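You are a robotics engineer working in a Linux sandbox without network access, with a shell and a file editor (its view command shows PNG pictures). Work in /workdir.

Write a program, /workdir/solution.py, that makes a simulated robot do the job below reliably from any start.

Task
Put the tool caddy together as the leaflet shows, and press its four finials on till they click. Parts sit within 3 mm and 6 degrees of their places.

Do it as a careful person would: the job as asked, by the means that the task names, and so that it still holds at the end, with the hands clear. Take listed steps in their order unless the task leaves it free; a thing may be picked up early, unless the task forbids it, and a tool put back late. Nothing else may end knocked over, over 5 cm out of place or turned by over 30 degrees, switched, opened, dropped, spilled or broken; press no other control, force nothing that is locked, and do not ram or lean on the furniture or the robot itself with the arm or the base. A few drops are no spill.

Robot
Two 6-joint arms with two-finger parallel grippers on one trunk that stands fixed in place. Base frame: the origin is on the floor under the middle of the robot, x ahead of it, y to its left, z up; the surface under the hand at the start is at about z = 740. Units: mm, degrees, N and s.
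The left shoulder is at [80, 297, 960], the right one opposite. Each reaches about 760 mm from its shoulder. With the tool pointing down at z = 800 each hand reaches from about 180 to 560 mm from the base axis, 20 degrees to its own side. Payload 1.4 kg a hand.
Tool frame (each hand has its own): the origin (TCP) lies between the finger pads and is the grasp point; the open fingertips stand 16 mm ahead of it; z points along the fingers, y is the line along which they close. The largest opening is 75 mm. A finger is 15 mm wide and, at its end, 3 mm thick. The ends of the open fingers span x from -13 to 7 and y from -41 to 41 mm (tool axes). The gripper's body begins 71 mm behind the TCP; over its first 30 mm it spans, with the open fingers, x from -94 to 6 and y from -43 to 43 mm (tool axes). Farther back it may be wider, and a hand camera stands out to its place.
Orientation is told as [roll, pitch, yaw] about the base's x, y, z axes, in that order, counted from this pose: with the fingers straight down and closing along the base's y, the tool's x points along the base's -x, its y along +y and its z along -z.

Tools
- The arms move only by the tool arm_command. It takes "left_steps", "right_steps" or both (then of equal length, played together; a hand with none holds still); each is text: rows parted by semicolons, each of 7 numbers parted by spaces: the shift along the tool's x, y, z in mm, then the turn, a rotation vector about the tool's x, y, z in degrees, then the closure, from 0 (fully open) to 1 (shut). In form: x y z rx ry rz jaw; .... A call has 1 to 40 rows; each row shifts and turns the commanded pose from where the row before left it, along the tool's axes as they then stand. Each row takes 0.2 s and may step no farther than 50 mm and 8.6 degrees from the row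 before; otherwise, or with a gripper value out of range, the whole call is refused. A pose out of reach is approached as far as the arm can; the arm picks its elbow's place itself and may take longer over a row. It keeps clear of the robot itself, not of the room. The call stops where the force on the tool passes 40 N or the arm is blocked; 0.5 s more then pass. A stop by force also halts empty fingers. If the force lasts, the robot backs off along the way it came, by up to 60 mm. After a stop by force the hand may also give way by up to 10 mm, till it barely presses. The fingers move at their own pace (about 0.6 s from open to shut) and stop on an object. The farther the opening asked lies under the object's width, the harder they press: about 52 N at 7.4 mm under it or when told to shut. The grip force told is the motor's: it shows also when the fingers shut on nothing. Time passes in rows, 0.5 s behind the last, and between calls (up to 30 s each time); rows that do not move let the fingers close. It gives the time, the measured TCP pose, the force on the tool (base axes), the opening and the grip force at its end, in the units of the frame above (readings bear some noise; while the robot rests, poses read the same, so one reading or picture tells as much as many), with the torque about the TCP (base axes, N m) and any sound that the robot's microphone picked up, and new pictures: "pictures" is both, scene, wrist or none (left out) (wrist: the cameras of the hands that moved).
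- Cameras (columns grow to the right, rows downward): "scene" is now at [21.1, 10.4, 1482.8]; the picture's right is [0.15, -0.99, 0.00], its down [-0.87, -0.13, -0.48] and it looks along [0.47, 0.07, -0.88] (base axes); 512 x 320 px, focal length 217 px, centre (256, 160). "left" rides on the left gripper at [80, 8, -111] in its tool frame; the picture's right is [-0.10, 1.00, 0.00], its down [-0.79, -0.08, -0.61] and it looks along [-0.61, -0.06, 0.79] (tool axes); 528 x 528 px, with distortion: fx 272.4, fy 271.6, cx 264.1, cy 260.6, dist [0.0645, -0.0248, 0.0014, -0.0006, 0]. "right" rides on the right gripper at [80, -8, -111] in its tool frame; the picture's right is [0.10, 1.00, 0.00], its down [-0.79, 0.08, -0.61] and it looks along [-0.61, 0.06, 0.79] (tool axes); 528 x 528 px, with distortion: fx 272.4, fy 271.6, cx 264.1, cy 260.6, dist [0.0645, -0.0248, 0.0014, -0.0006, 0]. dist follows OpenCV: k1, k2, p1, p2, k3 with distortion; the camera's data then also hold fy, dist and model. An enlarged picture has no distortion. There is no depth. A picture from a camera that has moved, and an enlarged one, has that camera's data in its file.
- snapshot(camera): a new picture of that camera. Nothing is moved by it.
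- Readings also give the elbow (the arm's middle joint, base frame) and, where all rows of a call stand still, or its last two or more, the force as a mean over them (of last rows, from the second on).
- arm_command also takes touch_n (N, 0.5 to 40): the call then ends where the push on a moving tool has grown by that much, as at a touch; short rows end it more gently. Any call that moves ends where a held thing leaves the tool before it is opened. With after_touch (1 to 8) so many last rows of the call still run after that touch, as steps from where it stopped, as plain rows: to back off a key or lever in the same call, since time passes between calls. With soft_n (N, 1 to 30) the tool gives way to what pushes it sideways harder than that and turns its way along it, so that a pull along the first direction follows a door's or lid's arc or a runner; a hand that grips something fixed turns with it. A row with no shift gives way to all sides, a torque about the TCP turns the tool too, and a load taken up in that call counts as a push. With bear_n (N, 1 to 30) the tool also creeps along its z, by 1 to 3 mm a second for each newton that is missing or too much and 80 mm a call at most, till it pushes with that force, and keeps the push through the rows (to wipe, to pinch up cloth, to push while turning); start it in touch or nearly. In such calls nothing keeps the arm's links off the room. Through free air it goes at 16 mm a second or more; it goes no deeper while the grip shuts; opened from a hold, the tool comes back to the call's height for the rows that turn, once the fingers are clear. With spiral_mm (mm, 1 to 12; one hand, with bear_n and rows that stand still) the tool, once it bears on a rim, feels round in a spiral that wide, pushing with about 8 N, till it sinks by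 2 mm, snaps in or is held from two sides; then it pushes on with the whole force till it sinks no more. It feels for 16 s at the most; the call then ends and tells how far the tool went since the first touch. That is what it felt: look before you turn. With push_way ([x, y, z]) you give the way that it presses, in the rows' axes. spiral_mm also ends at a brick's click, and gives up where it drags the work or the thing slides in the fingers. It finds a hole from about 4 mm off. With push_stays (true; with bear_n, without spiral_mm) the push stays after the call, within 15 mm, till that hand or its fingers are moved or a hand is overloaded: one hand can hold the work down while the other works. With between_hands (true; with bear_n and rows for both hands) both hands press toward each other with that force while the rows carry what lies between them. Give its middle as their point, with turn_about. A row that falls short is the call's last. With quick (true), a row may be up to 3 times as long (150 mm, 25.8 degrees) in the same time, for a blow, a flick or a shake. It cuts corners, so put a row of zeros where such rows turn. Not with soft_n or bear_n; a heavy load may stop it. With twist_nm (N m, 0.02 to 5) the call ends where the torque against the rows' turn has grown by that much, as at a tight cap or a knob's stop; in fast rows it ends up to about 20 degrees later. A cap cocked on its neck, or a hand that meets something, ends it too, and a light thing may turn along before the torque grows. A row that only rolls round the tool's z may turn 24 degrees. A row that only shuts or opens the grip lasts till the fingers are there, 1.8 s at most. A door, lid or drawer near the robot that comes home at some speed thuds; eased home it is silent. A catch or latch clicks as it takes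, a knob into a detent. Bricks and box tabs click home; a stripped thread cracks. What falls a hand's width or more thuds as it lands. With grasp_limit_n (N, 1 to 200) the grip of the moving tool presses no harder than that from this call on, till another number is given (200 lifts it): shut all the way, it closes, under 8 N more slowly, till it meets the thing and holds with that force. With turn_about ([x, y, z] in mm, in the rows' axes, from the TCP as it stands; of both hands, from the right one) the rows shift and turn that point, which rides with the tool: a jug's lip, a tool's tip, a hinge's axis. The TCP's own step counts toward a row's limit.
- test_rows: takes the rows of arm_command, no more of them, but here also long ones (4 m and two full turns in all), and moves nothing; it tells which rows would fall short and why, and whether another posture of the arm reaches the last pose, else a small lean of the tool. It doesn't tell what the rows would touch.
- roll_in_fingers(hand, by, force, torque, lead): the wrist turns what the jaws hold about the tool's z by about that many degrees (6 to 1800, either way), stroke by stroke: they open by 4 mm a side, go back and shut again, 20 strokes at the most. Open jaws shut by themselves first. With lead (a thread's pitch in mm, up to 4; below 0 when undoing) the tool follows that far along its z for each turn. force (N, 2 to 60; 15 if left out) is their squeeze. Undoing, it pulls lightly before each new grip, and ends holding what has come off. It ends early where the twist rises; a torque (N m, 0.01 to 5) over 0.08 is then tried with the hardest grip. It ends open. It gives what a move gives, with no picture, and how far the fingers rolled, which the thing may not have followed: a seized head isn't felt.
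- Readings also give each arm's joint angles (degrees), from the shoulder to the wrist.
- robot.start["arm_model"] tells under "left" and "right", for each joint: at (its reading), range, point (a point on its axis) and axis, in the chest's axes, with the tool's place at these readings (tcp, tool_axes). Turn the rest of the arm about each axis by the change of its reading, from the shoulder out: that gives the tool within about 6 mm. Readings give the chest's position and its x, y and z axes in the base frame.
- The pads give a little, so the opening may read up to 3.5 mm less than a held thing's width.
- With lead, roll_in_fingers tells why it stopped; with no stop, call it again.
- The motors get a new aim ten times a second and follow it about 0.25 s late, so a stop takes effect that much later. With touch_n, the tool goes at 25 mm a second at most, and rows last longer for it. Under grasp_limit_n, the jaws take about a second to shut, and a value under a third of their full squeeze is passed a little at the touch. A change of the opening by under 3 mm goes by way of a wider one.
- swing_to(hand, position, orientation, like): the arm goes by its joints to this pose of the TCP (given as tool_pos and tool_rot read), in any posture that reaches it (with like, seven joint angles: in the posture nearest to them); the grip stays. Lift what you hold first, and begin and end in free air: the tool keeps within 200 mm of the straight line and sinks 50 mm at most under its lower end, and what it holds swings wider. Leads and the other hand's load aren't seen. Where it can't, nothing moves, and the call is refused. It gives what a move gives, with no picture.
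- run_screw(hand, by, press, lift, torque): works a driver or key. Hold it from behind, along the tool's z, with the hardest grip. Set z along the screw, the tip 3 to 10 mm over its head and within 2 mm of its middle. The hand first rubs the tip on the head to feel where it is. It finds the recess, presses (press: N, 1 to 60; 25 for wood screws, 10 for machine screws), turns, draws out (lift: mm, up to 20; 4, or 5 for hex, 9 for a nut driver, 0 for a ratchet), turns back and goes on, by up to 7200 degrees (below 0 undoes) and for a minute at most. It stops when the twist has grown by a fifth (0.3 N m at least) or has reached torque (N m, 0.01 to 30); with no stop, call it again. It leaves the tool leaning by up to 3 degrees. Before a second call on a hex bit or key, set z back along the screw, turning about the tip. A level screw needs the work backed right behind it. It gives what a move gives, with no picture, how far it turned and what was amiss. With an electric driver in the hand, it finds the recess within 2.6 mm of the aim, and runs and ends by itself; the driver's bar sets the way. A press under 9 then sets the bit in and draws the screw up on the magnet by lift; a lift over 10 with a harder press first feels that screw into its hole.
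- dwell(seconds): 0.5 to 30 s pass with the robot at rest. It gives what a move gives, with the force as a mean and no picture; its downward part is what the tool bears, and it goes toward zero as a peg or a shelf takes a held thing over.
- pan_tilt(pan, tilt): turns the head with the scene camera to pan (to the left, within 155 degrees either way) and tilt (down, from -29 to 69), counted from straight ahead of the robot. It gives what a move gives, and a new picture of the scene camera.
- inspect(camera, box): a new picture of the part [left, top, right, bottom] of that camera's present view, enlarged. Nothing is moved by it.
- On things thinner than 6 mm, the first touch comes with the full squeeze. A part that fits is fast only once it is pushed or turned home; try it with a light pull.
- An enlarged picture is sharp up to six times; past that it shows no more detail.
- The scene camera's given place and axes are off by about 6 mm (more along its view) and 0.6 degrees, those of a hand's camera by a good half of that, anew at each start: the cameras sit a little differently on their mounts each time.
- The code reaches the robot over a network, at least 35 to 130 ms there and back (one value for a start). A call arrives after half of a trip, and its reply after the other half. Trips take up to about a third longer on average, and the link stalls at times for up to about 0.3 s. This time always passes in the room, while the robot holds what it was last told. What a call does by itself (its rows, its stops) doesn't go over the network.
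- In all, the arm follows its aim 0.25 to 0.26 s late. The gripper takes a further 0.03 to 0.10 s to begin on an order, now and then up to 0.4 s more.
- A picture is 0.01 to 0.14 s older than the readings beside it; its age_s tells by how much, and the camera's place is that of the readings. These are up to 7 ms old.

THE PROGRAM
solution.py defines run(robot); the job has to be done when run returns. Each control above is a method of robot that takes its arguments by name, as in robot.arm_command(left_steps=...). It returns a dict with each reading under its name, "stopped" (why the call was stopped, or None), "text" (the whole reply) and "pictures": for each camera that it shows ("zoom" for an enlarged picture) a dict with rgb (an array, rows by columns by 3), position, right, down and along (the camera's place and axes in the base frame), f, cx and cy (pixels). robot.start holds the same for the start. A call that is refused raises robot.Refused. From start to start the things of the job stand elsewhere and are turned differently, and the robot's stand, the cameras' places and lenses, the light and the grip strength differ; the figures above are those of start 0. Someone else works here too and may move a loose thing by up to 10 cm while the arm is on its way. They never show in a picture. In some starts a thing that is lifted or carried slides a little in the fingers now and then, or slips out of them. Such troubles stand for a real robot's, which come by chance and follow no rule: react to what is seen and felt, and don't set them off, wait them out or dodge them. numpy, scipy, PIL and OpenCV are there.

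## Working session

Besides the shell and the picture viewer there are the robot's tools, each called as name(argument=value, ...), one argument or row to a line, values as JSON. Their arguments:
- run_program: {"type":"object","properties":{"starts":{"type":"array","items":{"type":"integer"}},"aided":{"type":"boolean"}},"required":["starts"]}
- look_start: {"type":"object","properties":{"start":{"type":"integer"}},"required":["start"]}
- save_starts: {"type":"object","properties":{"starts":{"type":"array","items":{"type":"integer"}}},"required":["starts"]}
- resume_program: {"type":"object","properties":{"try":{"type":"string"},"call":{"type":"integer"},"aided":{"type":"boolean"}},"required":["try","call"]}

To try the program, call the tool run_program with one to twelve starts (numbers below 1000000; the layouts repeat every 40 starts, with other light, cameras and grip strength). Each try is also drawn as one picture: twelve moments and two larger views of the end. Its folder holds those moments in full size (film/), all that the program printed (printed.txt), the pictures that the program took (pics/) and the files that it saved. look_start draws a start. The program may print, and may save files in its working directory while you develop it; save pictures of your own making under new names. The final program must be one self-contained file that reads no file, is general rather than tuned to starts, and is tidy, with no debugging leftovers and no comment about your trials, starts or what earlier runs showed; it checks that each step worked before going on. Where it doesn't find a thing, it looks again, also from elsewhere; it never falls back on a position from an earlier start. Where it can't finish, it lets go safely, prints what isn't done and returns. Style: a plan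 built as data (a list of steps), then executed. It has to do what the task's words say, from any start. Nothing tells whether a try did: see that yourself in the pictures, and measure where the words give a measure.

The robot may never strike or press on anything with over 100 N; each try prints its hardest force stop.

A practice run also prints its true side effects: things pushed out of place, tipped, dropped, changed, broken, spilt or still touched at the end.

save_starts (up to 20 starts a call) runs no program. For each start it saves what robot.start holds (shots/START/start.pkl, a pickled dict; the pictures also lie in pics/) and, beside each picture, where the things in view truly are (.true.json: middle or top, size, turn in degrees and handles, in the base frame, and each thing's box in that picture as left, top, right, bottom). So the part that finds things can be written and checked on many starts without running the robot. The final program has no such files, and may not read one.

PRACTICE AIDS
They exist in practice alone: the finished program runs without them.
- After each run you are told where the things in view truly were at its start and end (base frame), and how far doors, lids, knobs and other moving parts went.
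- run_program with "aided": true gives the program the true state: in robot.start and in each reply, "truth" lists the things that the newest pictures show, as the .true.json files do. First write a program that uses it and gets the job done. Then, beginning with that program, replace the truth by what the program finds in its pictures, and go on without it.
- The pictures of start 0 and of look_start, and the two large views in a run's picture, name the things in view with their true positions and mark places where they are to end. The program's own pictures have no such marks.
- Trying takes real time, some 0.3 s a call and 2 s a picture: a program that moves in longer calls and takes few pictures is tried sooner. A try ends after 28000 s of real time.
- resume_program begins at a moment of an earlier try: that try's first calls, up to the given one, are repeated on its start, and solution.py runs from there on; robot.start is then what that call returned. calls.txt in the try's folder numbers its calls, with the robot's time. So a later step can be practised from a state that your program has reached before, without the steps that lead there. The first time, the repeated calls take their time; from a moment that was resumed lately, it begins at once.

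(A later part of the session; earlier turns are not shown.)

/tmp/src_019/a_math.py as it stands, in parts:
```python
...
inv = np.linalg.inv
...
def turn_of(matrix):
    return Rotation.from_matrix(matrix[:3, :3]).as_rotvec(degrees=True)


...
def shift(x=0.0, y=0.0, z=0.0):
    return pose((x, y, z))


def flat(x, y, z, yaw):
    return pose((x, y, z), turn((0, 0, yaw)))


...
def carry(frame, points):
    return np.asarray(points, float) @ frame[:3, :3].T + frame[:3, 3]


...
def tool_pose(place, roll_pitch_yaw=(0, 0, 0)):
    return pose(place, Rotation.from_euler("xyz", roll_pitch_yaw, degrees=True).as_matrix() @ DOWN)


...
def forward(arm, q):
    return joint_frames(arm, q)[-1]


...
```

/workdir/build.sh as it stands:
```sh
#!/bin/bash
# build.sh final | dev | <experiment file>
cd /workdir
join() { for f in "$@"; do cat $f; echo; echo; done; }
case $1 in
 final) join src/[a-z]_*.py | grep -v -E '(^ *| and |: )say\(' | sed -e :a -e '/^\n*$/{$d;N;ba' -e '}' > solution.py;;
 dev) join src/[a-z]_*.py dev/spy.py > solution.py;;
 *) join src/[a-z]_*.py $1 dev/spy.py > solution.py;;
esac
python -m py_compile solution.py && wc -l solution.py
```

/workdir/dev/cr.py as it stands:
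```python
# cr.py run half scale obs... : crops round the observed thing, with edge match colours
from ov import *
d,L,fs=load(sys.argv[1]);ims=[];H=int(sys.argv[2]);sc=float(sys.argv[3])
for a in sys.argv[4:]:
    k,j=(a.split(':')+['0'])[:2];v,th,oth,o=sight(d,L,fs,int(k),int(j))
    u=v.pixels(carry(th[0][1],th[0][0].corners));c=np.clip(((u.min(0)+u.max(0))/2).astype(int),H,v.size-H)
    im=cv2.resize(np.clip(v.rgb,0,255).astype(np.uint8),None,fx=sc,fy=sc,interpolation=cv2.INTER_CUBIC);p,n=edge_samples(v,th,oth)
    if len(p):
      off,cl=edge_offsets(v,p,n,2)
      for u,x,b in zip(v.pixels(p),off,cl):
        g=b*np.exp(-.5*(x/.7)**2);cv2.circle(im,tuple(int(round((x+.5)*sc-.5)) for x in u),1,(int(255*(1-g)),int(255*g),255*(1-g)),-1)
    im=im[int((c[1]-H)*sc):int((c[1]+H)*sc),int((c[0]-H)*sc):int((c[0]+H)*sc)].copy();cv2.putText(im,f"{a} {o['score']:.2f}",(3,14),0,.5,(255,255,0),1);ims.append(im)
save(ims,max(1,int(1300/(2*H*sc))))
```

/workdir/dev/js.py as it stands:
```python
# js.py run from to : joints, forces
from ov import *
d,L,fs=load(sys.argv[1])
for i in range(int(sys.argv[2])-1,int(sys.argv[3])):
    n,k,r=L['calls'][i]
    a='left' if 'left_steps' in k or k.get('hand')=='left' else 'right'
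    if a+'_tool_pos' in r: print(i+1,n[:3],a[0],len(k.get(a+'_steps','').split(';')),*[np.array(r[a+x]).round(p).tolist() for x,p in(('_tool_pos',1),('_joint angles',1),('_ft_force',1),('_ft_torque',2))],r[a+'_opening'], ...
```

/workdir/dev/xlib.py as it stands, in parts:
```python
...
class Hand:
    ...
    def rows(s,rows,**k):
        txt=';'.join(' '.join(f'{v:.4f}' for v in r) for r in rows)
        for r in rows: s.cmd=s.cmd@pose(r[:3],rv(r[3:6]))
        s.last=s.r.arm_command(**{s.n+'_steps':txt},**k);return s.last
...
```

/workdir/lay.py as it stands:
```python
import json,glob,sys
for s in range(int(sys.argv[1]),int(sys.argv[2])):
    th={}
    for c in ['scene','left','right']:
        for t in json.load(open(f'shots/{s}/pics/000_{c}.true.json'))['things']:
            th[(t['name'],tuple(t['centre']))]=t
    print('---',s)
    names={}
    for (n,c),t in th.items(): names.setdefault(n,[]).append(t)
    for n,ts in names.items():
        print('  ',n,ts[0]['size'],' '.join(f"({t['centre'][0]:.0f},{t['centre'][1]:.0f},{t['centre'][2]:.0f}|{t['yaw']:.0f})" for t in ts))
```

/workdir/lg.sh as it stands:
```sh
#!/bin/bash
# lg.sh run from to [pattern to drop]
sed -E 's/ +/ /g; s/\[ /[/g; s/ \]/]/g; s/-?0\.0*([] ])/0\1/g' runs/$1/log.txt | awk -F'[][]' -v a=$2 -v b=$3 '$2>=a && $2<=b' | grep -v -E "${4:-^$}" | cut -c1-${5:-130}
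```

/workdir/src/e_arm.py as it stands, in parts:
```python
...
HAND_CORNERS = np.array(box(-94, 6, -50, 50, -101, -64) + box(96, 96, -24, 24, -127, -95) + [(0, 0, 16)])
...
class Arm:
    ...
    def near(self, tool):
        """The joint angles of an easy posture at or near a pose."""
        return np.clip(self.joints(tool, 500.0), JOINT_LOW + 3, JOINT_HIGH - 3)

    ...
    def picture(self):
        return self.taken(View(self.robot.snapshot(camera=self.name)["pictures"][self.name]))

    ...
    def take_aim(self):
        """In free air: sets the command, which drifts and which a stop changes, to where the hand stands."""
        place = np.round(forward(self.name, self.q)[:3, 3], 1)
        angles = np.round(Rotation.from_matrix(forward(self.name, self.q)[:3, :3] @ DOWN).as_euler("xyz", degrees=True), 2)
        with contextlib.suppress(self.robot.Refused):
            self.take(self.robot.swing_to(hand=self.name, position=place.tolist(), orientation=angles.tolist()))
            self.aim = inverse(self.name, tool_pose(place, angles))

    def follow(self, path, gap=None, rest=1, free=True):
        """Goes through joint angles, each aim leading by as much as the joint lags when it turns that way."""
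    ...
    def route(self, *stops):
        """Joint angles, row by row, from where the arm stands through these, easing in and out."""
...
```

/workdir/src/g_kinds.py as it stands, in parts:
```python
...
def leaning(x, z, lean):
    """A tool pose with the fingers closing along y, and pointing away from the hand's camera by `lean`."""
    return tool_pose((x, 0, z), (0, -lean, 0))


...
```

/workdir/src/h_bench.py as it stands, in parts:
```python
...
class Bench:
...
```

View /workdir/runs/020_start19/film.png

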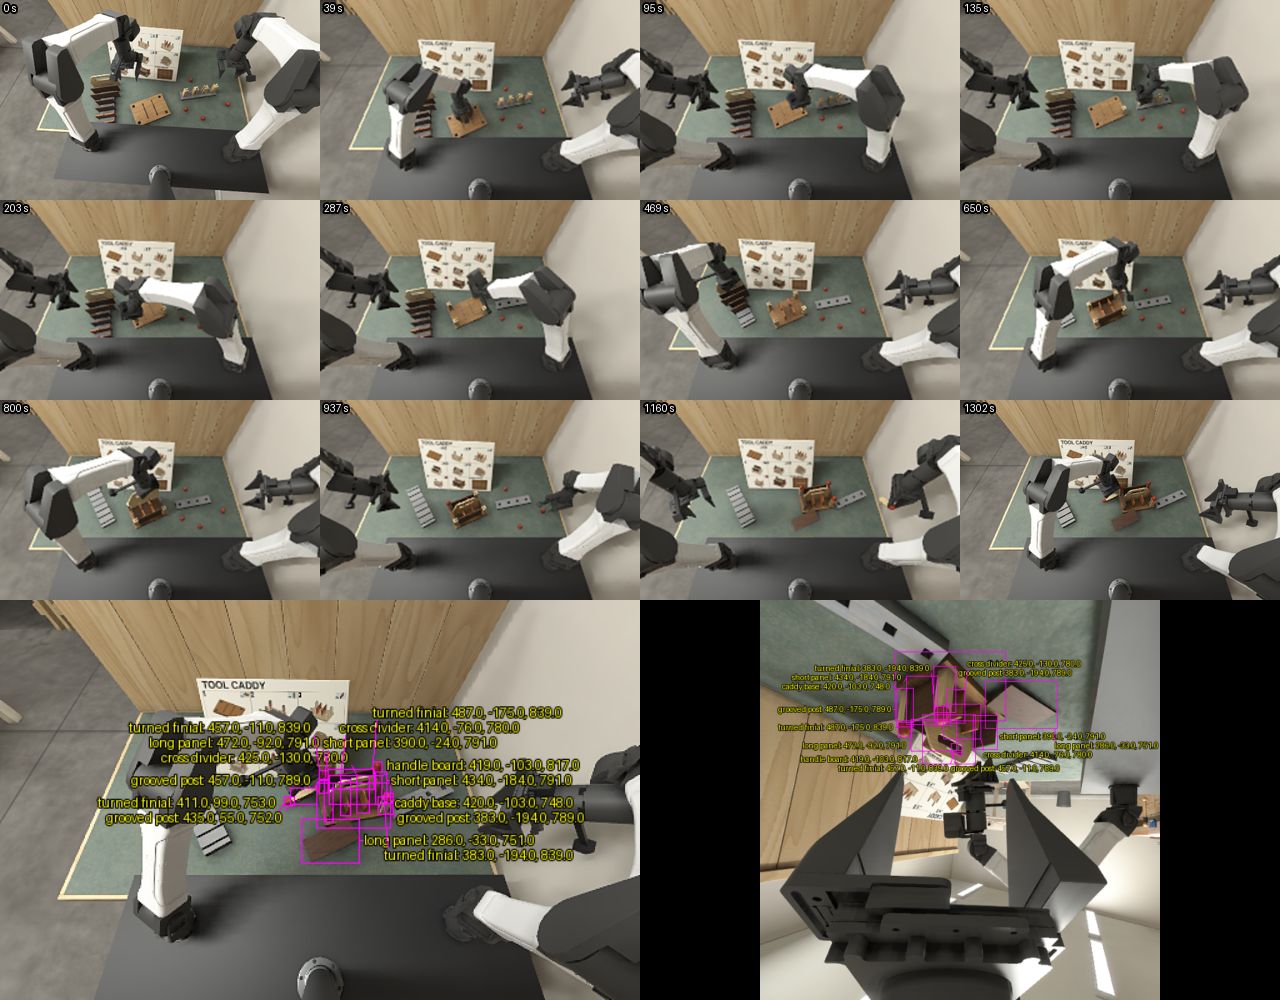

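```bash
cd /workdir && for r in 19 8; do N=$(grep 'base is not where' runs/020_start$r/log.txt | head -1 | awk -F'[][]' '{print $2}'); J=$(grep 'JOB finial' runs/020_start$r/log.txt | awk -F'[][]' -v n=$N '$2<n{j=$2}END{print j}'); echo == $r $J $N; ./lg.sh 020_start$r $J $N 'File|\^|^ |haul|obs.* (base|post|panel rack) |settled|pre-grasp|down' 190 | sed -E "s/'t:[0-9.]*'//" | head -22; done
```

```text
== 19 531 569
[531] obs275 r+l finial s=0.67 [-0.3 -0.1 0.6] [0 -0.1 0] 0.4s
[531] slack [-0.31 -0.08 0.56 0.05 -0.12 0]
[531] JOB finial 5.27 right [234.88 -228.7 740] [-2.08 0 18.8] lean 10 [-83. -53. 70]
[533] obs276 r finial s=0.76 [17.2 -0.4 0.7] [0.1 -0.2 0] 0.4s
[536] obs277 r finial s=0.76 [-0.1 0 0.2] [0 -0.1 0] 0.4s
[539] opening 24.5
[545] obs281 r+l finial s=0.81 [1.8 0 0] [-0.1 0.1 0] 0.5s
[545] obs282 r+l finial s=0.81 [1.8 0 -0.1] [-0.2 0.2 0] 1.0s
[545] feet 2 [-0.25 2.71 56.82] held [1.78 0.04 0.01 -0.13 0.09 0.01]
[550] obs286 r+l finial s=0.66 [0 -0.1 -0.2] [0 0.1 0] 0.6s
[550] obs287 r+l finial s=0.66 [0 -0.1 -0.2] [0.1 0.3 0] 1.5s
[550] feet 2 [0.33 0.91 20.13] held [1.88 0.01 -0.19 -0.18 0.19 0.02]
[551] lower -7.0 [0.77 -0.73 8.7]
[551] MISS finial
[559] obs291 r+l finial s=0.64 [0.2 0 -0.3] [0 0.1 0] 0.6s
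[559] obs292 r+l finial s=0.64 [0.3 0 -0.4] [0 0.2 0] 1.2s
[559] feet 2 [0.11 1.26 19.28] held [2.11 0.01 -0.47 -0.22 0.29 0.02]
[560] lower -7.0 [0.84 -1.67 8.95]
[560] MISS finial
[569] TROUBLE the base is not where it was
== 8 609 640
[609] obs278 r+l finial s=0.70 [-0.1 -0.2 0.4] [-0.1 -0.1 0] 0.3s
[609] slack [-0.14 -0.16 0.41 -0.06 -0.1 0]
[609] JOB finial 11.36 right [401.96 -172.06 740] [-4.1 0 19.09] lean 20 [83. 53. 70]
[611] obs279 r finial s=0.85 [0.4 1.9 0.3] [0 -0.1 0] 0.4s
[614] obs280 r finial s=0.86 [-0.2 -0.8 0] [0 0 0] 0.3s
[617] opening 23.1
[623] obs284 r+l finial s=0.62 [1.5 -0.2 -0.3] [0.1 0.1 0] 0.4s
[623] obs285 r+l finial s=0.61 [1.6 -0.4 -0.3] [0.1 0.1 0] 0.8s
[623] feet 2 [1.39 -0.09 57.11] held [1.47 -0.23 -0.27 0.07 0.08 -0.02]
[630] obs289 r+l finial s=0.59 [-0.1 0.1 -0.1] [0.1 0.1 0] 0.5s
[630] obs290 r+l finial s=0.60 [0 0.1 -0.1] [0 0.2 0.1] 1.5s
[630] feet 2 [-1.23 -0.05 17.97] held [1.34 -0.14 -0.25 0.13 0.17 -0.01]
[631] lower -7.0 [4.96 -3.57 8.96]
[631] MISS finial
[640] TROUBLE the base is not where it was
```

```bash
cd /workdir/dev; python js.py 020_start19 547 563 | cut -c1-170; python js.py 020_start8 627 633 | cut -c1-170; cd ..; for r in 0 3 6 8 15 18 19; do echo == $r; awk '/JOB finial/{f=1} f' runs/020_start$r/log.txt | grep -E 'lower|push|MISS|eased' | sed -E "s/ +/ /g; s/\[ /[/g; s/ \]/]/g" | awk '/lower/{printf "\n%s L%s", $1, $NF} /push /{h=($0~/heard/)?"SNAP":""; printf " p%s%s", $3, h} /pushed/{printf " %s",$(NF-1)} /eased/{printf " e%s",$NF} /MISS/{printf " MISS"}'; echo; done
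```

```text
547 arm r 8 [259.0, 120.0, 870.4] [65.5, 49.1, 0.0, 58.5, 74.6, 77.4, -93.5] [0.8, 0.6, 2.0] [-0.02, 0.08, 0.04] 24.5 
551 arm r 12 [258.7, 119.7, 858.8] [65.6, 48.9, 0.0, 61.5, 71.4, 77.7, -93.2] [3.2, 4.9, 12.7] [0.04, 0.07, 0.06] 24.5 
552 arm r 5 [258.0, 115.8, 868.7] [65.5, 48.6, 0.0, 59.7, 74.3, 77.8, -93.3] [1.7, 1.5, -3.0] [0.11, 0.0, 0.06] 24.5 
553 arm r 4 [259.2, 115.2, 873.9] [65.2, 48.8, 0.0, 58.1, 76.1, 77.4, -94.0] [-4.1, -7.0, -1.1] [0.06, -0.06, -0.01] 24.5 
554 arm r 8 [257.5, 118.1, 864.7] [65.6, 49.5, 0.0, 59.1, 74.4, 77.6, -93.5] [-1.1, -4.0, 1.6] [0.02, 0.07, 0.07] 24.5 
555 arm r 4 [261.9, 119.6, 881.3] [65.1, 48.4, 0.0, 57.3, 75.9, 77.3, -93.7] [1.7, 4.0, -1.7] [0.0, -0.1, -0.08] 24.5 
556 arm r 8 [259.3, 119.4, 869.2] [65.5, 49.0, 0.0, 58.8, 74.3, 77.6, -93.5] [0.7, 0.1, 2.3] [-0.05, 0.09, 0.04] 24.5 
560 arm r 12 [259.2, 120.5, 858.9] [65.4, 49.1, 0.0, 61.0, 71.6, 77.4, -93.4] [0.9, 1.7, 10.0] [-0.06, -0.07, 0.11] 24.5 
561 arm r 5 [257.4, 119.2, 867.0] [65.4, 49.2, 0.0, 59.1, 74.1, 77.0, -93.3] [0.7, -0.4, -3.6] [0.04, -0.05, 0.05] 24.5 snap
562 arm r 4 [261.2, 119.2, 880.7] [65.0, 49.2, 0.0, 55.9, 77.2, 77.0, -94.1] [-1.9, -1.3, -3.6] [0.05, 0.01, 0.0] 24.5 
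563 arm r 8 [258.3, 119.5, 865.8] [65.5, 49.3, 0.0, 59.1, 74.0, 77.3, -93.7] [0.9, 0.9, 2.3] [-0.01, 0.09, 0.07] 24.5 
627 arm r 8 [347.8, 103.3, 867.9] [52.7, 51.0, 0.0, 55.8, 65.9, 70.6, -72.7] [2.3, 2.3, 2.8] [0.01, 0.07, 0.04] 23.1 
631 arm r 12 [347.0, 108.1, 859.1] [52.7, 50.8, 0.0, 58.4, 62.3, 69.4, -72.4] [2.3, 1.9, 4.0] [-0.14, 0.02, 0.02] 23.1 
632 arm r 5 [345.6, 106.0, 869.4] [52.6, 50.8, 0.0, 56.1, 65.4, 69.3, -72.4] [0.1, 0.0, -2.9] [0.01, -0.11, 0.02] 23.1 snap
633 arm r 4 [347.5, 102.7, 878.6] [52.3, 50.7, 0.0, 54.2, 67.9, 69.4, -73.1] [-2.1, -0.4, -5.1] [0.13, 0.02, -0.05] 23.1 
== 0

[423] L1.95] e2.47]
[453] L1.16] e1.88]
[506] L0.64] e1.23]
[575] L2.1] e2.6]
== 3

[543] L9.85] MISS
[552] L10.07] MISS
[561] L1.32] e2.71]
[591] L10.88] MISS
[600] L1.82] e3.01]
[632] L9.5] MISS
[641] L0.89] e2.1]
[676] L12.84] MISS
[687] L12.81] MISS
[698] L13.35] MISS
[707] L3.03] e4.23]
[754] L2.09] p14 1.45] p22 0.5] p28 -1.47] p33 -6.25] e2.05] MISS
[775] L1.78] p14 1.13] p22 0.22] p28 -2.17] p33 -6.6] e2.54] MISS
[794] L1.57] p14 1.45] p22 0.3] p28 -1.77] p33 -6.75] e1.47] MISS
[807] L2.31] p14 1.97] p22 1.14] p28 0.26] p33 -5.65] e3.22] MISS
[820] L2.73] p14 2.17] p22 1.22] p28 0.08] p33 -5.28] e1.56] MISS
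[833] L2.54] p14 2.11] p22 1.29] p28 -0.79] p33 -4.43] p37 -6.08] e2.9] MISS
[854] L13.17] MISS
[869] L2.17] e2.7]
== 6

[471] L1.81] e2.8]
[502] L0.81] e1.72]
[534] L-0.07] e0.57]
[589] L2.29] e2.99]
== 8

[569] L2.25] e4.09]
[601] L1.84] e2.93]
[631] L8.96] MISS
== 15

[505] L0.55] e2.21]
[537] L1.62] e3.07]
[569] L1.12] e2.84]
[601] L0.6] e2.34]
== 18

[423] L1.24] e2.54]
[452] L0.7] e1.55]
== 19

[459] L1.55] e2.54]
[491] L0.18] e0.87]
[523] L0.07] e0.94]
[551] L8.7] MISS
[560] L8.95] MISS
```

```bash
cd /workdir; ./lg.sh 020_start3 716 880 'File|\^|^ |haul|push|obs.* (base|panel rack) |settled|eased|obs' 130 | head -40;  ./lg.sh 020_start3 745 755 'File|\^|^ |haul|push|settled|eased|feet' 130 | head;  ./lg.sh 020_start3 864 869 'File|\^|^ |haul|push|settled|eased|feet' 130 | head; cd dev; python js.py 020_start3 754 762 | cut -c1-170
```

```text
[727] base [397.58 -5.36 756.] -85.81
[727] panel rack [428.03 220.76 760] -83.96
[727] post rack [563.87 -309.27 760] -108.59
[727] JOB finial 11.33 left [444.59 81.2 826.] [-2.08 0 18.8] lean 10 [-83. 53. 70]
[735] pre-grasp [-2.29 -1.34 -2.31]
[736] down [0.2 1.26 -0.54] [-0.07 0.05 -0.11]
[738] opening 24.2
[744] feet 1 [5.64 5.32 52.39] held [0.34 0.01 1.43 0.01 0.02 0]
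[753] feet 2 [-1.03 0.92 19.64] held [0.19 -0.01 1.51 0.12 0.01 -0.01]
[754] lower -7.0 [-0.8 -1.06 2.09]
[759] STOPPED stopped in row 6 (left hand): the arm was blocked; the commanded pose is now the measured one
[760] MISS finial
[770] feet 2 [-1.57 0.63 16.26] held [0.33 0.02 1.7 0.1 0.04 -0.01]
[775] lower -7.0 [-1.05 -0.24 1.78]
[780] STOPPED stopped in row 6 (left hand): the arm was blocked; the commanded pose is now the measured one
[781] MISS finial
[791] feet 2 [-0.72 1.49 17.55] held [0.29 0.02 1.97 0.08 0.06 -0.03]
[794] lower -7.0 [-0.21 -0.01 1.57]
[799] STOPPED stopped in row 6 (left hand): the arm was blocked; the commanded pose is now the measured one
[800] MISS finial
[806] feet 1 [-0.09 0.91 20.1] held [-0.1 0.06 3.5 0.13 0.05 -0.05]
[807] lower -7.0 [0.37 0.02 2.31]
[812] STOPPED stopped in row 6 (left hand): the arm was blocked; the commanded pose is now the measured one
[813] MISS finial
[819] feet 1 [0.13 0.18 16.58] held [-0.08 0.04 3.5 0.13 0.05 -0.08]
[820] lower -7.0 [-0.33 1.44 2.73]
[825] STOPPED stopped in row 6 (left hand): the arm was blocked; the commanded pose is now the measured one
[826] MISS finial
[832] feet 1 [-0.68 1.13 23.95] held [-0.24 0.03 5.32 0.19 0.03 -0.13]
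[833] lower -7.0 [-0.41 0.5 2.54]
[839] MISS finial
[849] feet 2 [-1.09 1.68 16.33] held [-0.24 0.02 5.35 0.24 -0.02 -0.16]
[854] lower -7.0 [-0.51 -0.3 13.17]
[854] MISS finial
[864] feet 2 [1.84 -2.93 18.44] held [-0.21 0.02 5.4 0.24 0.04 -0.18]
[869] lower -7.0 [0.12 -0.79 2.17]
[877] slack [0.19 0.26 0.47 -0.15 0.19 0]
[877] SLIDE panel rack [428.1 221.29] -> [617.56 240.23] -0.41 left panel rack 11.27
[752] obs377 l base s=0.38 [0.8 0.2 -0.6] [0 -0.2 0] 2.2s
[752] obs378 l base s=0.34 [-1.1 0.7 1.] [0.3 -0.1 0] 2.6s
[753] obs379 r base s=0.41 [0.5 -0.5 0] [0 0 -0.2] 0.9s
[753] obs380 l+r finial s=0.74 [-0.1 0 0.1] [0.1 0 0] 0.3s
[753] obs381 l+r finial s=0.75 [-0.2 0 0.1] [0.2 0 0] 0.8s
[753] obs382 l+r post s=0.15 [0 0 0] [0 0 0] 0.4s
[754] lower -7.0 [-0.8 -1.06 2.09]
[864] obs420 r base s=0.57 [0.4 0.1 0] [0 0 0] 1.0s
[864] obs421 l+r finial s=0.79 [0 0 0] [0 0.1 0] 0.4s
[864] obs422 l+r finial s=0.79 [0 0 0.1] [0 0.1 0] 1.5s
[864] obs423 l+r post s=0.81 [0 0.1 0] [0.1 -0.1 0] 0.5s
[869] lower -7.0 [0.12 -0.79 2.17]
754 arm l 12 [436.0, 89.7, 844.8] [29.1, 42.1, 0.0, 77.0, 52.9, 87.3, -9.4] [3.1, 0.0, 9.9] [0.09, 0.08, -0.08] 24.1 
755 arm l 6 [435.7, 90.4, 844.2] [29.1, 42.2, 0.0, 77.0, 53.0, 87.4, -9.4] [-0.9, 3.4, 11.5] [-0.06, -0.03, -0.03] 24.1 
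756 arm l 6 [435.3, 90.9, 843.3] [29.1, 42.3, 0.0, 77.1, 53.0, 87.5, -9.5] [-1.2, 1.9, 19.6] [-0.04, -0.08, -0.01] 24.1 
757 arm l 6 [433.6, 92.1, 841.4] [29.1, 42.4, 0.0, 77.5, 52.9, 87.5, -9.5] [-0.1, 2.3, 25.2] [-0.06, -0.08, -0.02] 24.1 
758 arm l 6 [432.5, 93.0, 836.8] [29.1, 43.0, 0.0, 77.5, 52.9, 87.6, -9.5] [0.6, 1.1, 28.2] [-0.16, -0.12, -0.03] 24.1 
759 arm l 6 [438.0, 91.2, 844.4] [29.0, 42.2, 0.0, 77.0, 52.6, 87.7, -9.5] [0.2, 0.1, 3.4] [-0.04, -0.06, -0.02] 24.0 
760 arm l 3 [437.8, 90.8, 844.9] [29.0, 42.1, 0.0, 77.0, 52.7, 87.6, -9.5] [1.1, -0.8, 2.6] [0.01, -0.05, -0.04] 24.0 
761 arm l 6 [435.9, 91.2, 858.3] [29.0, 41.6, 0.0, 74.8, 56.0, 87.4, -9.4] [3.4, 1.3, -4.3] [-0.02, -0.13, -0.03] 24.0 
762 arm l 4 [438.7, 93.0, 864.3] [28.7, 41.6, 0.0, 73.3, 57.5, 87.4, -10.1] [-0.7, 0.9, -4.3] [0.04, -0.23, 0.09] 24.0 
```

```bash
cd /workdir; ./lg.sh 020_start3 877 915 'File|\^|^ |haul|push|obs.* (base) |settled|eased' 130 | head -24; cd dev; python js.py 020_start3 883 888 | cut -c1-170; cd ..; echo == 18; ./lg.sh 020_start18 460 530 'File|\^|^ |haul|push|obs.* (base|panel rack|post rack) |settled|eased' 130 | head -36; echo == 0; grep -B4 -A12 'TROUBLE' runs/020_start0/log.txt | sed -E 's/ +/ /g' | grep -E 'finial' | cut -c1-130
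```

```text
[877] obs426 l+r finial s=0.71 [0.2 0.3 0.5] [-0.1 0.2 0] 0.3s
[877] slack [0.19 0.26 0.47 -0.15 0.19 0]
[877] SLIDE panel rack [428.1 221.29] -> [617.56 240.23] -0.41 left panel rack 11.27
[879] obs427 l panel rack s=0.80 [-1.7 0.7 -0.6] [0 0.1 0.2] 0.3s
[882] obs428 l panel rack s=0.81 [1.7 -0.7 -0.2] [0 -0.1 -0.1] 0.3s
[882] pre-grasp [1.42 0.31 -1.37]
[883] down [2.03 -1.65 -8.54] [0.51 0.08 -0.23]
[887] obs429 l panel rack s=0.81 [0.4 -0.2 -0.4] [-0.1 0 -0.1] 0.3s
[887] pre-grasp [0.47 -0.28 -0.58]
[888] down [-0.01 -1.37 -8.45] [0.49 0.48 0.17]
[892] obs430 l panel rack s=0.84 [0 0 -0.3] [0 0 0] 0.3s
[892] pre-grasp [-0.46 -2.58 0.68]
[895] obs431 l panel rack s=0.82 [-0.1 -0.1 -0.4] [-0.1 0 0] 0.3s
[895] pre-grasp [1.22 -1.17 0.61]
[896] down [1.2 -2.33 -8.64] [0.57 0.14 -0.02]
[900] obs432 l panel rack s=0.82 [0.2 -0.2 -0.1] [0 0 0] 0.3s
[900] pre-grasp [0.06 -0.51 0.02]
[901] down [1.46 -1.86 -8.58] [0 0.75 -0.06]
[905] obs433 l panel rack s=0.81 [0 -0.1 -0.1] [0 0 0] 0.3s
[905] pre-grasp [0.85 -1.58 1.29]
[906] down [1.34 -0.98 -8.64] [0.39 0.15 -0.22]
[907] TROUBLE the fingers did not get round the panel rack
883 arm l 8 [313.6, 217.7, 774.7] [25.3, 24.7, 0.0, 126.5, 31.6, 89.0, -56.4] [-3.4, 1.8, 12.6] [-0.05, -0.19, -0.05] 38.1 
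884 arm l 3 [323.3, 210.6, 794.6] [25.1, 21.2, 0.0, 125.0, 34.0, 87.9, -56.4] [-0.8, 0.3, -2.5] [0.01, -0.11, -0.05] 38.1 
885 arm l 3 [327.6, 210.8, 805.6] [25.2, 19.9, 0.0, 123.7, 36.2, 88.7, -56.9] [-0.3, 1.0, -3.1] [-0.09, -0.01, 0.07] 38.1 
886 arm l 8 [316.7, 216.0, 786.9] [25.4, 22.9, 0.0, 125.4, 34.1, 89.2, -56.3] [1.5, 0.4, 3.5] [-0.07, 0.07, -0.09] 38.1 
888 arm l 7 [314.1, 215.6, 774.5] [25.8, 25.0, 0.0, 126.1, 32.0, 89.3, -56.3] [-2.2, 0.2, 13.7] [-0.01, -0.24, 0.07] 37.8 
== 18
[460] obs240 r+l finial s=0.68 [-0.1 0 0.7] [0.2 0 0] 0.4s
[460] slack [-0.08 0.03 0.67 0.14 0.04 0]
[463] JOB finial -9.2 left [204.63 -118.16 740] [8.49 0 17.56] lean 45.0 [-83. -53. 70]
[463] TROUBLE a finial or its seat is out of reach
[472] base [361.92 60.64 756.] 145.65
[472] panel rack [416.36 315.13 760] -97.64
[472] post rack [320.02 -267.06 760] -61.81
[472] finial [204.63 -118.16 740] 0.0
[472] finial [168.64 55.74 740] 0.0
[475] obs244 l finial s=0.85 [-5.3 -5.6 0.1] [0 0 0] 0.5s
[478] obs245 l finial s=0.79 [-0.5 -0.4 0.7] [-0.1 0 0] 0.3s
[478] pre-grasp [-0.44 -2.68 -3.1]
[481] obs246 l finial s=0.78 [0.2 -0.2 0.6] [-0.1 0 0] 0.3s
[481] pre-grasp [0.49 -2.46 -1.53]
[482] down [6.13 -2.1 -6.96] [0.3 -0.12 0.2]
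[486] obs247 l finial s=0.79 [-0.3 -0.2 0.4] [0 0 0] 0.3s
[486] pre-grasp [0.43 -1.76 -0.28]
[487] down [6.73 -1.38 -6.43] [-0.1 -0.06 -0.05]
[491] obs248 l finial s=0.82 [1.1 -0.5 0.8] [-0.1 -0.1 0] 0.5s
[491] pre-grasp [0.7 0.53 1.1]
[492] down [5.43 -1.65 -7.56] [0.05 0.04 -0.22]
[496] obs249 l finial s=0.80 [-0.2 -0.1 0.5] [0 0 0] 0.3s
[496] pre-grasp [0.76 -0.34 -0.39]
[497] down [7.2 -0.85 -6.3] [0.06 0.11 -0.06]
[501] obs250 l finial s=0.80 [-0.2 -0.3 0.5] [-0.1 0 0] 0.3s
[501] pre-grasp [-0.11 -0.95 -0.89]
[502] down [6.93 -2.47 -6.57] [0.37 0.19 -0.36]
[503] TROUBLE the fingers did not get round the finial
[516] base [361.93 60.67 756.] 145.66
[516] panel rack [416.35 315.03 760] -97.65
[516] post rack [320.04 -267.03 760] -61.81
[516] finial [198.86 -123.29 740] 0.0
[516] finial [168.64 55.74 740] 0.0
[519] obs254 l finial s=0.84 [1.2 -0.1 0.2] [0 0 0] 0.4s
[522] obs255 l finial s=0.80 [-1.2 0 0.6] [0 0 -0.1] 0.3s
[522] pre-grasp [-0.64 -3.51 -1.41]
== 0
[517] obs257 l finial s=0.81 [ 12.4 -15.2 0.5] [-0. -0.1 -0. ] 0.5s
[520] obs258 l finial s=0.46 [ 0. -0. -0.] [-0. 0. -0.] 0.4s
[520] obs259 l finial s=0.45 [ 0. -0. -0.] [-0. 0. -0.] 0.3s
[520] TROUBLE the finial is not where it was
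[533] finial [562.69 15.23 740. ] 0.0
[536] obs263 l finial s=0.84 [ 0.8 2.1 -0.2] [0. 0. 0.1] 0.4s
[539] obs264 l finial s=0.78 [-0.5 0.5 -0.1] [0. 0. 0.] 0.3s
```

```bash
cd /workdir/dev; python cr.py 020_start3 130 2 428 431 && cp ../pics/m.png /tmp/a.png; python cr.py 020_start18 130 2 247 && cp ../pics/m.png /tmp/b.png; python cr.py 020_start0 65 4 257 258 && python - <<'E'
import cv2,numpy as np
a,b,c=[cv2.imread(f) for f in ('/tmp/a.png','/tmp/b.png','../pics/m.png')]
cv2.imwrite('../pics/m.png',cv2.resize(np.vstack([a[:,:1040],np.hstack([b[:,:520],c[:,520:1040]])]),None,fx=.9,fy=.9,interpolation=cv2.INTER_AREA))
E
python js.py 020_start18 480 483 | cut -c1-170; grep -E 'SLIDE|slid |down' ../runs/020_start3/log.txt | grep -A2 'SLIDE panel' | sed -E 's/ +/ /g' | cut -c1-120; for r in 0 6 8 15 19; do grep -E 'SLIDE|slid |down' ../runs/020_start$r/log.txt | grep -A2 'SLIDE p' | sed -E 's/ +/ /g' | cut -c1-120; done
```

```text
480 arm l 8 [209.8, -128.6, 797.6] [51.3, 59.4, 0.0, 79.1, 48.1, 42.8, 78.4] [-3.6, 5.7, 1.7] [-0.02, 0.08, -0.06] 45.8 
482 arm l 9 [209.9, -128.6, 776.8] [51.3, 62.2, 0.0, 78.7, 45.6, 43.0, 78.3] [-4.2, 7.4, 8.1] [0.39, -0.38, 0.13] 46.0 
483 arm l 4 [208.5, -127.3, 794.1] [51.4, 59.6, 0.0, 79.4, 47.9, 43.0, 78.3] [4.0, -3.0, -2.5] [-0.08, 0.0, 0.1] 45.7 
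[261] SLIDE panel rack [619.11 240.41] -> [425.09 220.86] 0.0 left panel rack 10.54
[267] down [ 0.73 -0.7 -8.75] [ 0.14 0.07 -0.07]
[272] down [ 0.27 0.33 -0.79] [-0.09 0.08 -0.14]
--
[877] SLIDE panel rack [428.1 221.29] -> [617.56 240.23] -0.41 left panel rack 11.27
[883] down [ 2.03 -1.65 -8.54] [ 0.51 0.08 -0.23]
[888] down [-0.01 -1.37 -8.45] [0.49 0.48 0.17]
--
[920] SLIDE panel rack [428.47 221.46] -> [617.56 240.23] -0.37 left panel rack 11.27
[927] down [ 2.08 -1.88 -8.91] [ 0.19 0.64 -0.37]
[932] down [ 1.27 -1.52 -8.68] [ 0.39 0.15 -0.22]
--
[966] SLIDE panel rack [428.78 221.54] -> [617.56 240.23] -0.29 left panel rack 11.27
[973] down [ 2.77 -1.97 -8.7 ] [ 0.08 0.35 -0.69]
[981] down [ 2.69 -1.6 -8.73] [ 0.29 0.26 -0.19]
[483] SLIDE panel rack [472.63 365.22] -> [428.34 373.19] 0.0 left panel rack 12.39
[489] down [-1.06 0.18 -0.02] [-0.29 0.08 -0.06]
[503] slid [ 0.44 -0.16 0. ] 0.13
[253] SLIDE panel rack [494.77 296.67] -> [419.88 292.63] 0.0 left panel rack 10.55
[259] down [ 1.34 -0.1 -0.88] [ 0.29 0.08 -0.11]
[274] slid [-0.49 1.6 0. ] 0.28
--
[609] SLIDE panel rack [423.2 292.72] -> [494.67 296.4 ] 0.19 left panel rack 12.21
[616] down [-0.69 -0.27 0.31] [ 0.23 0.24 -0.03]
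[631] slid [1.08 0.75 0. ] -0.02
[158] SLIDE panel rack [287.11 335.64] -> [369.15 377.7 ] 20.0 left short panel 8.25
[165] down [-2.02 0.73 0.29] [ 0.05 -0. 0.23]
[182] slid [2.85 1.07 0. ] -1.01
```

View /workdir/pics/m.png

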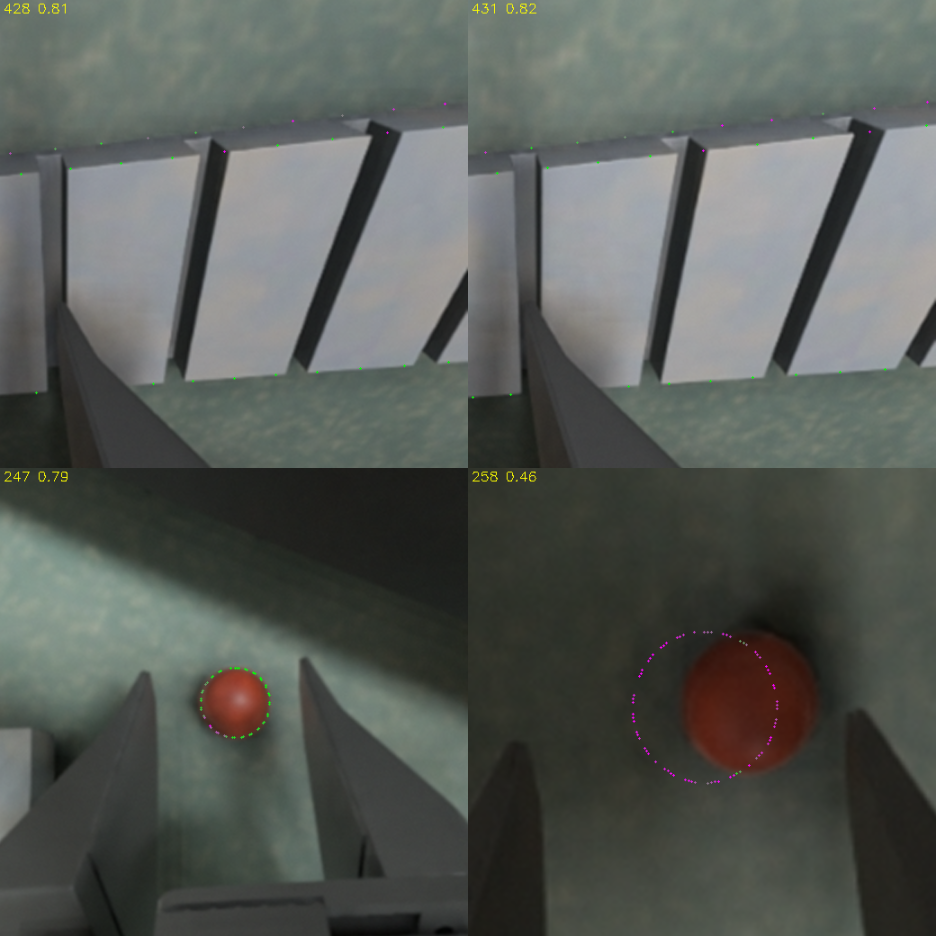

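```bash
cd /workdir; cat > dev/e12.py <<'E'
def run(robot):
    b = Bench(robot); arm = b.arms[0]
    arm.follow(arm.route(arm.near(tool_pose((300, 200, 960)))))
    arm.take_aim()
    def test(T):
        cur = forward('left', arm.aim); rows = []
        for nxt in (shift(90, 0, 120) @ T, shift(90, 0, 0) @ T, T):
            s = inv(cur) @ nxt; cur = nxt; rows.append([*s[:3, 3], *turn_of(s), 0.4])
        return robot.test_rows(left_steps=';'.join(' '.join(f'{v:.3f}' for v in r) for r in rows))['text']
    for x in (170, 200):
        for z in (757, 800):
            for yaw in (0, -45, -90, -135):
                print(x, z, yaw, test(tool_pose((x, 62, z), (0, 0, yaw)))[:260].replace('\n', ' '))
    arm.follow(arm.route(arm.near(tool_pose((330, 100, 900), (0, 0, -110)))))
    arm.picture()
    arm.follow(arm.route(arm.near(tool_pose((330, 200, 880), (0, -25, -150)))))
    arm.picture()
E
./build.sh dev/e12.py; for s in $(seq 0 19); do python lay.py $s $((s+1)) | grep finial | grep -o -E '\([0-9]+,[-0-9]+' | tr -d '(' | awk -F, -v s=$s '$1<250{printf "%s:(%s,%s) ", s,$1,$2}'; done
```

```text
1921 solution.py
0:(245,214) 0:(249,-79) 6:(230,200) 9:(231,177) 10:(237,29) 17:(244,-151) 17:(248,-264) 18:(203,-126) 19:(247,-231) 
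```

run_program(
  starts=[17],
)

```text
start 17: the program ran to its end; ended at 15 s after 22 calls; force stops 0; side effects: none; picture: runs/021_start17/film.png
truly, at the start (base frame, mm): caddy base middle [269.0, 133.0, 748.0], turned 30.0 degrees; grooved post middle [412.0, -201.0, 793.0], turned -81.0 degrees; grooved post middle [420.0, -258.0, 793.0], turned -171.0 degrees; grooved post middle [429.0, -316.0, 793.0], turned 9.0 degrees; grooved post middle [438.0, -373.0, 793.0], turned -81.0 degrees; cross divider middle [282.0, 351.0, 777.0], turned -85.0 degrees; short panel middle [366.0, 359.0, 781.0], turned -85.0 degrees; long panel middle [449.0, 366.0, 781.0], turned -85.0 degrees; cross divider middle [324.0, 355.0, 777.0], turned -85.0 degrees; short panel middle [408.0, 362.0, 781.0], turned -85.0 degrees; long panel middle [491.0, 370.0, 781.0], turned -85.0 degrees; handle board middle [533.0, 373.0, 807.0], turned -85.0 degrees; turned finial middle [332.0, -65.0, 753.0], turned 43.0 degrees; turned finial middle [244.0, -151.0, 753.0], turned 12.0 degrees; turned finial middle [519.0, -122.0, 753.0], turned -115.0 degrees; turned finial middle [248.0, -264.0, 753.0], turned 53.0 degrees
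truly, at the end (base frame, mm): caddy base middle [269.0, 133.0, 748.0], turned 30.0 degrees; grooved post middle [412.0, -201.0, 793.0], turned -81.0 degrees; grooved post middle [420.0, -258.0, 793.0], turned -171.0 degrees; grooved post middle [429.0, -316.0, 793.0], turned 9.0 degrees; grooved post middle [438.0, -373.0, 793.0], turned -81.0 degrees; cross divider middle [282.0, 351.0, 777.0], turned -85.0 degrees; short panel middle [366.0, 359.0, 781.0], turned -85.0 degrees; long panel middle [449.0, 366.0, 781.0], turned -85.0 degrees; cross divider middle [324.0, 355.0, 777.0], turned -85.0 degrees; short panel middle [408.0, 362.0, 781.0], turned -85.0 degrees; long panel middle [491.0, 370.0, 781.0], turned -85.0 degrees; handle board middle [533.0, 373.0, 807.0], turned -85.0 degrees; turned finial middle [332.0, -65.0, 753.0], turned 43.0 degrees; turned finial middle [244.0, -151.0, 753.0], turned 12.0 degrees; turned finial middle [519.0, -122.0, 753.0], turned -115.0 degrees; turned finial middle [248.0, -264.0, 753.0], turned 53.0 degrees
s the last pose from here)
170 757 -135 left hand would fall short: row 2, 3 (row 2: the arm would meet the robot's body; short by 54.0 mm and 0.0 degrees; no clear posture reaches the last pose from here)
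170 800 0 left hand would fall short: row 2, 3 (row 2: the arm would meet the other arm; short by 71.0 mm and 0.0 degrees; no clear posture reaches the last pose from here)
170 800 -45 left hand would fall short: row 2, 3 (row 2: the arm would meet the other arm; short by 109.0 mm and 0.0 degrees; no clear posture reaches the last pose from here)
170 800 -90 left hand would fall short: row 2, 3 (row 2: the arm would meet the other arm; short by 105.0 mm and 0.0 degrees; no clear posture reaches the last pose from here)
170 800 -135 left hand would fall short: row 2, 3 (row 2: the arm would meet the robot's body; short by 11.0 mm and 0.0 degrees; no clear posture reaches the last pose from here)
200 757 0 left hand would fall short: row 2, 3 (row 2: the arm would meet the other arm; short by 106.0 mm and 0.0 degrees; another posture of the arm reaches the last pose)
200 757 -45 left hand would fall short: row 1, 2, 3 (row 1: the arm would meet the other arm; short by 23.0 mm and 7.0 degrees; no clear posture reaches the last pose from here; it does with the tool turned by [0.0, 15.0, 0.0] degrees about the base axes)
200 757 -90 left hand would fall short: row 1, 2, 3 (row 1: the arm would meet the other arm; short by 31.0 mm and 17.0 degrees; no clear posture reaches the last pose from here)
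200 757 -135 left hand would fall short: row 1, 2, 3 (row 1: the arm would meet the other arm; short by 21.0 mm and 17.0 degrees; no clear posture reaches the last pose from here)
200 800 0 left hand would fall short: row 2, 3 (row 2: the arm would meet the other arm; short by 63.0 mm and 0.0 degrees; another posture of the arm reaches the last pose)
200 800 -45 left hand would fall short: row 2, 3 (row 2: the arm would meet the other arm; short by 108.0 mm and 0.0 degrees; no clear posture reaches the last pose from here; it does with the tool turned by [-11.0, 11.0, 0.0] degrees about the base axes)
200 800 -90 left hand would fall short: row 2, 3 (row 2: the arm would meet the other arm; short by 112.0 mm and 0.0 degrees; no clear posture reaches the last pose from here)
200 800 -135 left hand would fall short: row 2, 3 (row 2: the arm would meet the other arm; short by 86.0 mm and 0.0 degrees; no clear posture reaches the last pose from here)
real 28 s, calls 22
```

```bash
cd /workdir; ls runs/021_start17/pics/*.png; python - <<'E'
import cv2,numpy as np,glob
f=sorted(glob.glob('runs/021_start17/pics/*left.png'))[-2:]
cv2.imwrite('pics/m.png',np.hstack([(255*(cv2.imread(x)/255)**.6).astype(np.uint8) for x in f]))
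E
head -6 runs/021_start17/printed.txt | cut -c1-250
```

```text
runs/021_start17/pics/000_left.png
runs/021_start17/pics/000_right.png
runs/021_start17/pics/000_scene.png
runs/021_start17/pics/022_left.png
runs/021_start17/pics/024_left.png
170 757 0 left hand would fall short: row 2, 3 (row 2: the arm would meet the other arm; short by 114.0 mm and 0.0 degrees; no clear posture reaches the last pose from here; it does with the tool turned by [-11.0, 11.0, 0.0] degrees about the base ax
170 757 -45 left hand would fall short: row 1, 2, 3 (row 1: the arm would meet the other arm; short by 24.0 mm and 7.0 degrees; no clear posture reaches the last pose from here)
170 757 -90 left hand would fall short: row 1, 2, 3 (row 1: the arm would meet the other arm; short by 27.0 mm and 14.0 degrees; no clear posture reaches the last pose from here)
170 757 -135 left hand would fall short: row 2, 3 (row 2: the arm would meet the robot's body; short by 54.0 mm and 0.0 degrees; no clear posture reaches the last pose from here)
170 800 0 left hand would fall short: row 2, 3 (row 2: the arm would meet the other arm; short by 71.0 mm and 0.0 degrees; no clear posture reaches the last pose from here)
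170 800 -45 left hand would fall short: row 2, 3 (row 2: the arm would meet the other arm; short by 109.0 mm and 0.0 degrees; no clear posture reaches the last pose from here)
```

View /workdir/pics/m.png

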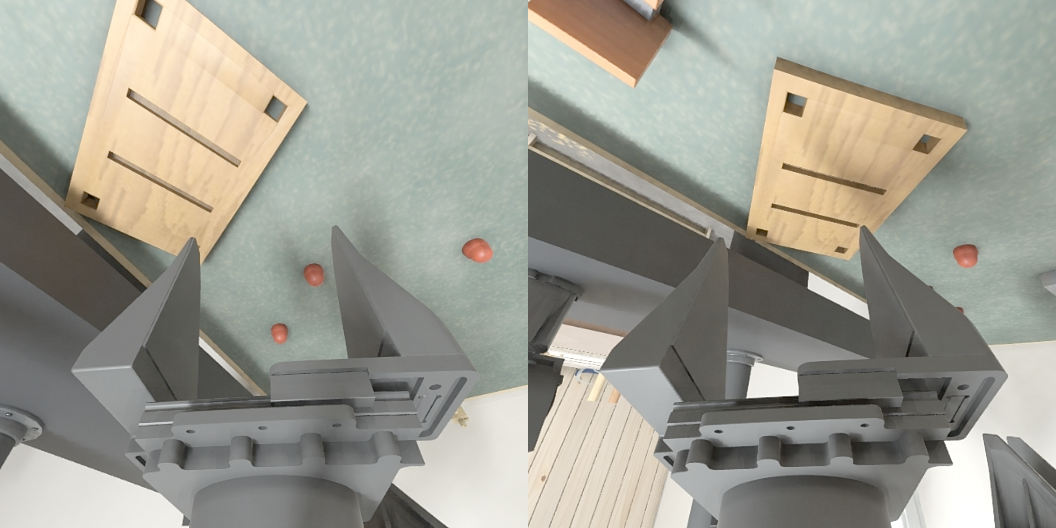

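```bash
cd /workdir; cat > dev/e12.py <<'E'
import re
def run(robot):
    b = Bench(robot); arm = b.arms[0]
    b.arms[1].follow(b.arms[1].route(np.array([0, -20, 90, 60, 90, 0.])))
    arm.follow(arm.route(arm.near(tool_pose((300, 200, 960)))))
    arm.take_aim()
    def test(T):
        cur = forward('left', arm.aim); rows = []
        for nxt in (shift(220, 0, 100) @ T, shift(220, 0, 0) @ T, T):
            s = inv(cur) @ nxt; cur = nxt; rows.append([*s[:3, 3], *turn_of(s), 0.4])
        return robot.test_rows(left_steps=';'.join(' '.join(f'{v:.3f}' for v in r) for r in rows))['text']
    for yaw in (0, -45, -90, -135, -160):
        for lean in (-30, -15, 0, 15, 30):
            T = flat(100, 40, 757, yaw) @ leaning(0, 0, lean)
            t = test(T); m = re.search(r'\(row (\d): (.*?); short by ([\d.]+)', t)
            P = carry(T, HAND_CORNERS); mine = 100 + max([174 - p[0] for p in P if p[2] < 892])
            print(yaw, lean, (m.group(1), m.group(2)[-12:], round(100 + float(m.group(3)))) if m else t[:60], round(mine))
    arm.follow(arm.route(np.array([0, -20, 90, 60, 90, 0.])))
    robot.pan_tilt(pan=0, tilt=62)
E
./build.sh dev/e12.py
```

```text
1923 solution.py
```

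run_program(
  starts=[4],
)

```text
start 4: the program ran to its end; ended at 14 s after 30 calls; force stops 0; side effects: none; picture: runs/022_start4/film.png
truly, at the start (base frame, mm): caddy base middle [517.0, 2.0, 748.0], turned 16.0 degrees; grooved post middle [412.0, -161.0, 793.0], turned -73.0 degrees; grooved post middle [429.0, -216.0, 793.0], turned -163.0 degrees; grooved post middle [445.0, -272.0, 793.0], turned 17.0 degrees; grooved post middle [462.0, -327.0, 793.0], turned -73.0 degrees; cross divider middle [352.0, 294.0, 777.0], turned -84.0 degrees; short panel middle [436.0, 302.0, 781.0], turned -84.0 degrees; long panel middle [519.0, 311.0, 781.0], turned -84.0 degrees; cross divider middle [394.0, 298.0, 777.0], turned -84.0 degrees; short panel middle [477.0, 307.0, 781.0], turned -84.0 degrees; long panel middle [561.0, 315.0, 781.0], turned -84.0 degrees; handle board middle [603.0, 320.0, 807.0], turned -84.0 degrees; turned finial middle [548.0, -312.0, 753.0], turned -59.0 degrees; turned finial middle [274.0, -453.0, 753.0], turned 126.0 degrees; turned finial middle [324.0, -334.0, 753.0], turned -68.0 degrees; turned finial middle [298.0, -63.0, 753.0], turned -46.0 degrees
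truly, at the end (base frame, mm): caddy base middle [517.0, 2.0, 748.0], turned 16.0 degrees; grooved post middle [412.0, -161.0, 793.0], turned -73.0 degrees; grooved post middle [429.0, -216.0, 793.0], turned -163.0 degrees; grooved post middle [445.0, -272.0, 793.0], turned 17.0 degrees; grooved post middle [462.0, -327.0, 793.0], turned -73.0 degrees; cross divider middle [352.0, 294.0, 777.0], turned -84.0 degrees; short panel middle [436.0, 302.0, 781.0], turned -84.0 degrees; long panel middle [519.0, 311.0, 781.0], turned -84.0 degrees; cross divider middle [394.0, 298.0, 777.0], turned -84.0 degrees; short panel middle [477.0, 307.0, 781.0], turned -84.0 degrees; long panel middle [561.0, 315.0, 781.0], turned -84.0 degrees; handle board middle [603.0, 320.0, 807.0], turned -84.0 degrees; turned finial middle [548.0, -312.0, 753.0], turned -59.0 degrees; turned finial middle [274.0, -453.0, 753.0], turned 126.0 degrees; turned finial middle [324.0, -334.0, 753.0], turned -68.0 degrees; turned finial middle [298.0, -63.0, 753.0], turned -46.0 degrees
0 -30 ('1', 'he shoulder)', 108) 210
0 -15 ('3', "robot's body", 160) 242
0 0 ('3', "robot's body", 171) 270
0 15 ('3', "robot's body", 295) 300
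0 30 ('3', "robot's body", 315) 321
-45 -30 ('1', 'he shoulder)', 152) 216
-45 -15 ('3', "robot's body", 203) 239
-45 0 ('3', "robot's body", 213) 259
-45 15 ('3', "robot's body", 255) 280
-45 30 ('3', "robot's body", 269) 295
-90 -30 ('1', 'he shoulder)', 113) 224
-90 -15 ('3', "robot's body", 230) 224
-90 0 ('3', "robot's body", 230) 224
-90 15 ('3', "robot's body", 230) 224
-90 30 ('3', "robot's body", 230) 224
-135 -30 ('3', "robot's body", 273) 303
-135 -15 ('3', "robot's body", 284) 292
-135 0 ('3', "robot's body", 274) 276
-135 15 ('3', "robot's body", 260) 262
-135 30 ('3', "robot's body", 245) 244
-160 -30 ('3', "robot's body", 296) 315
-160 -15 ('3', "robot's body", 289) 301
-160 0 ('3', "robot's body", 275) 279
-160 15 ('3', "robot's body", 258) 261
-160 30 ('1', 'he shoulder)', 107) 238
real 28 s, calls 30
```

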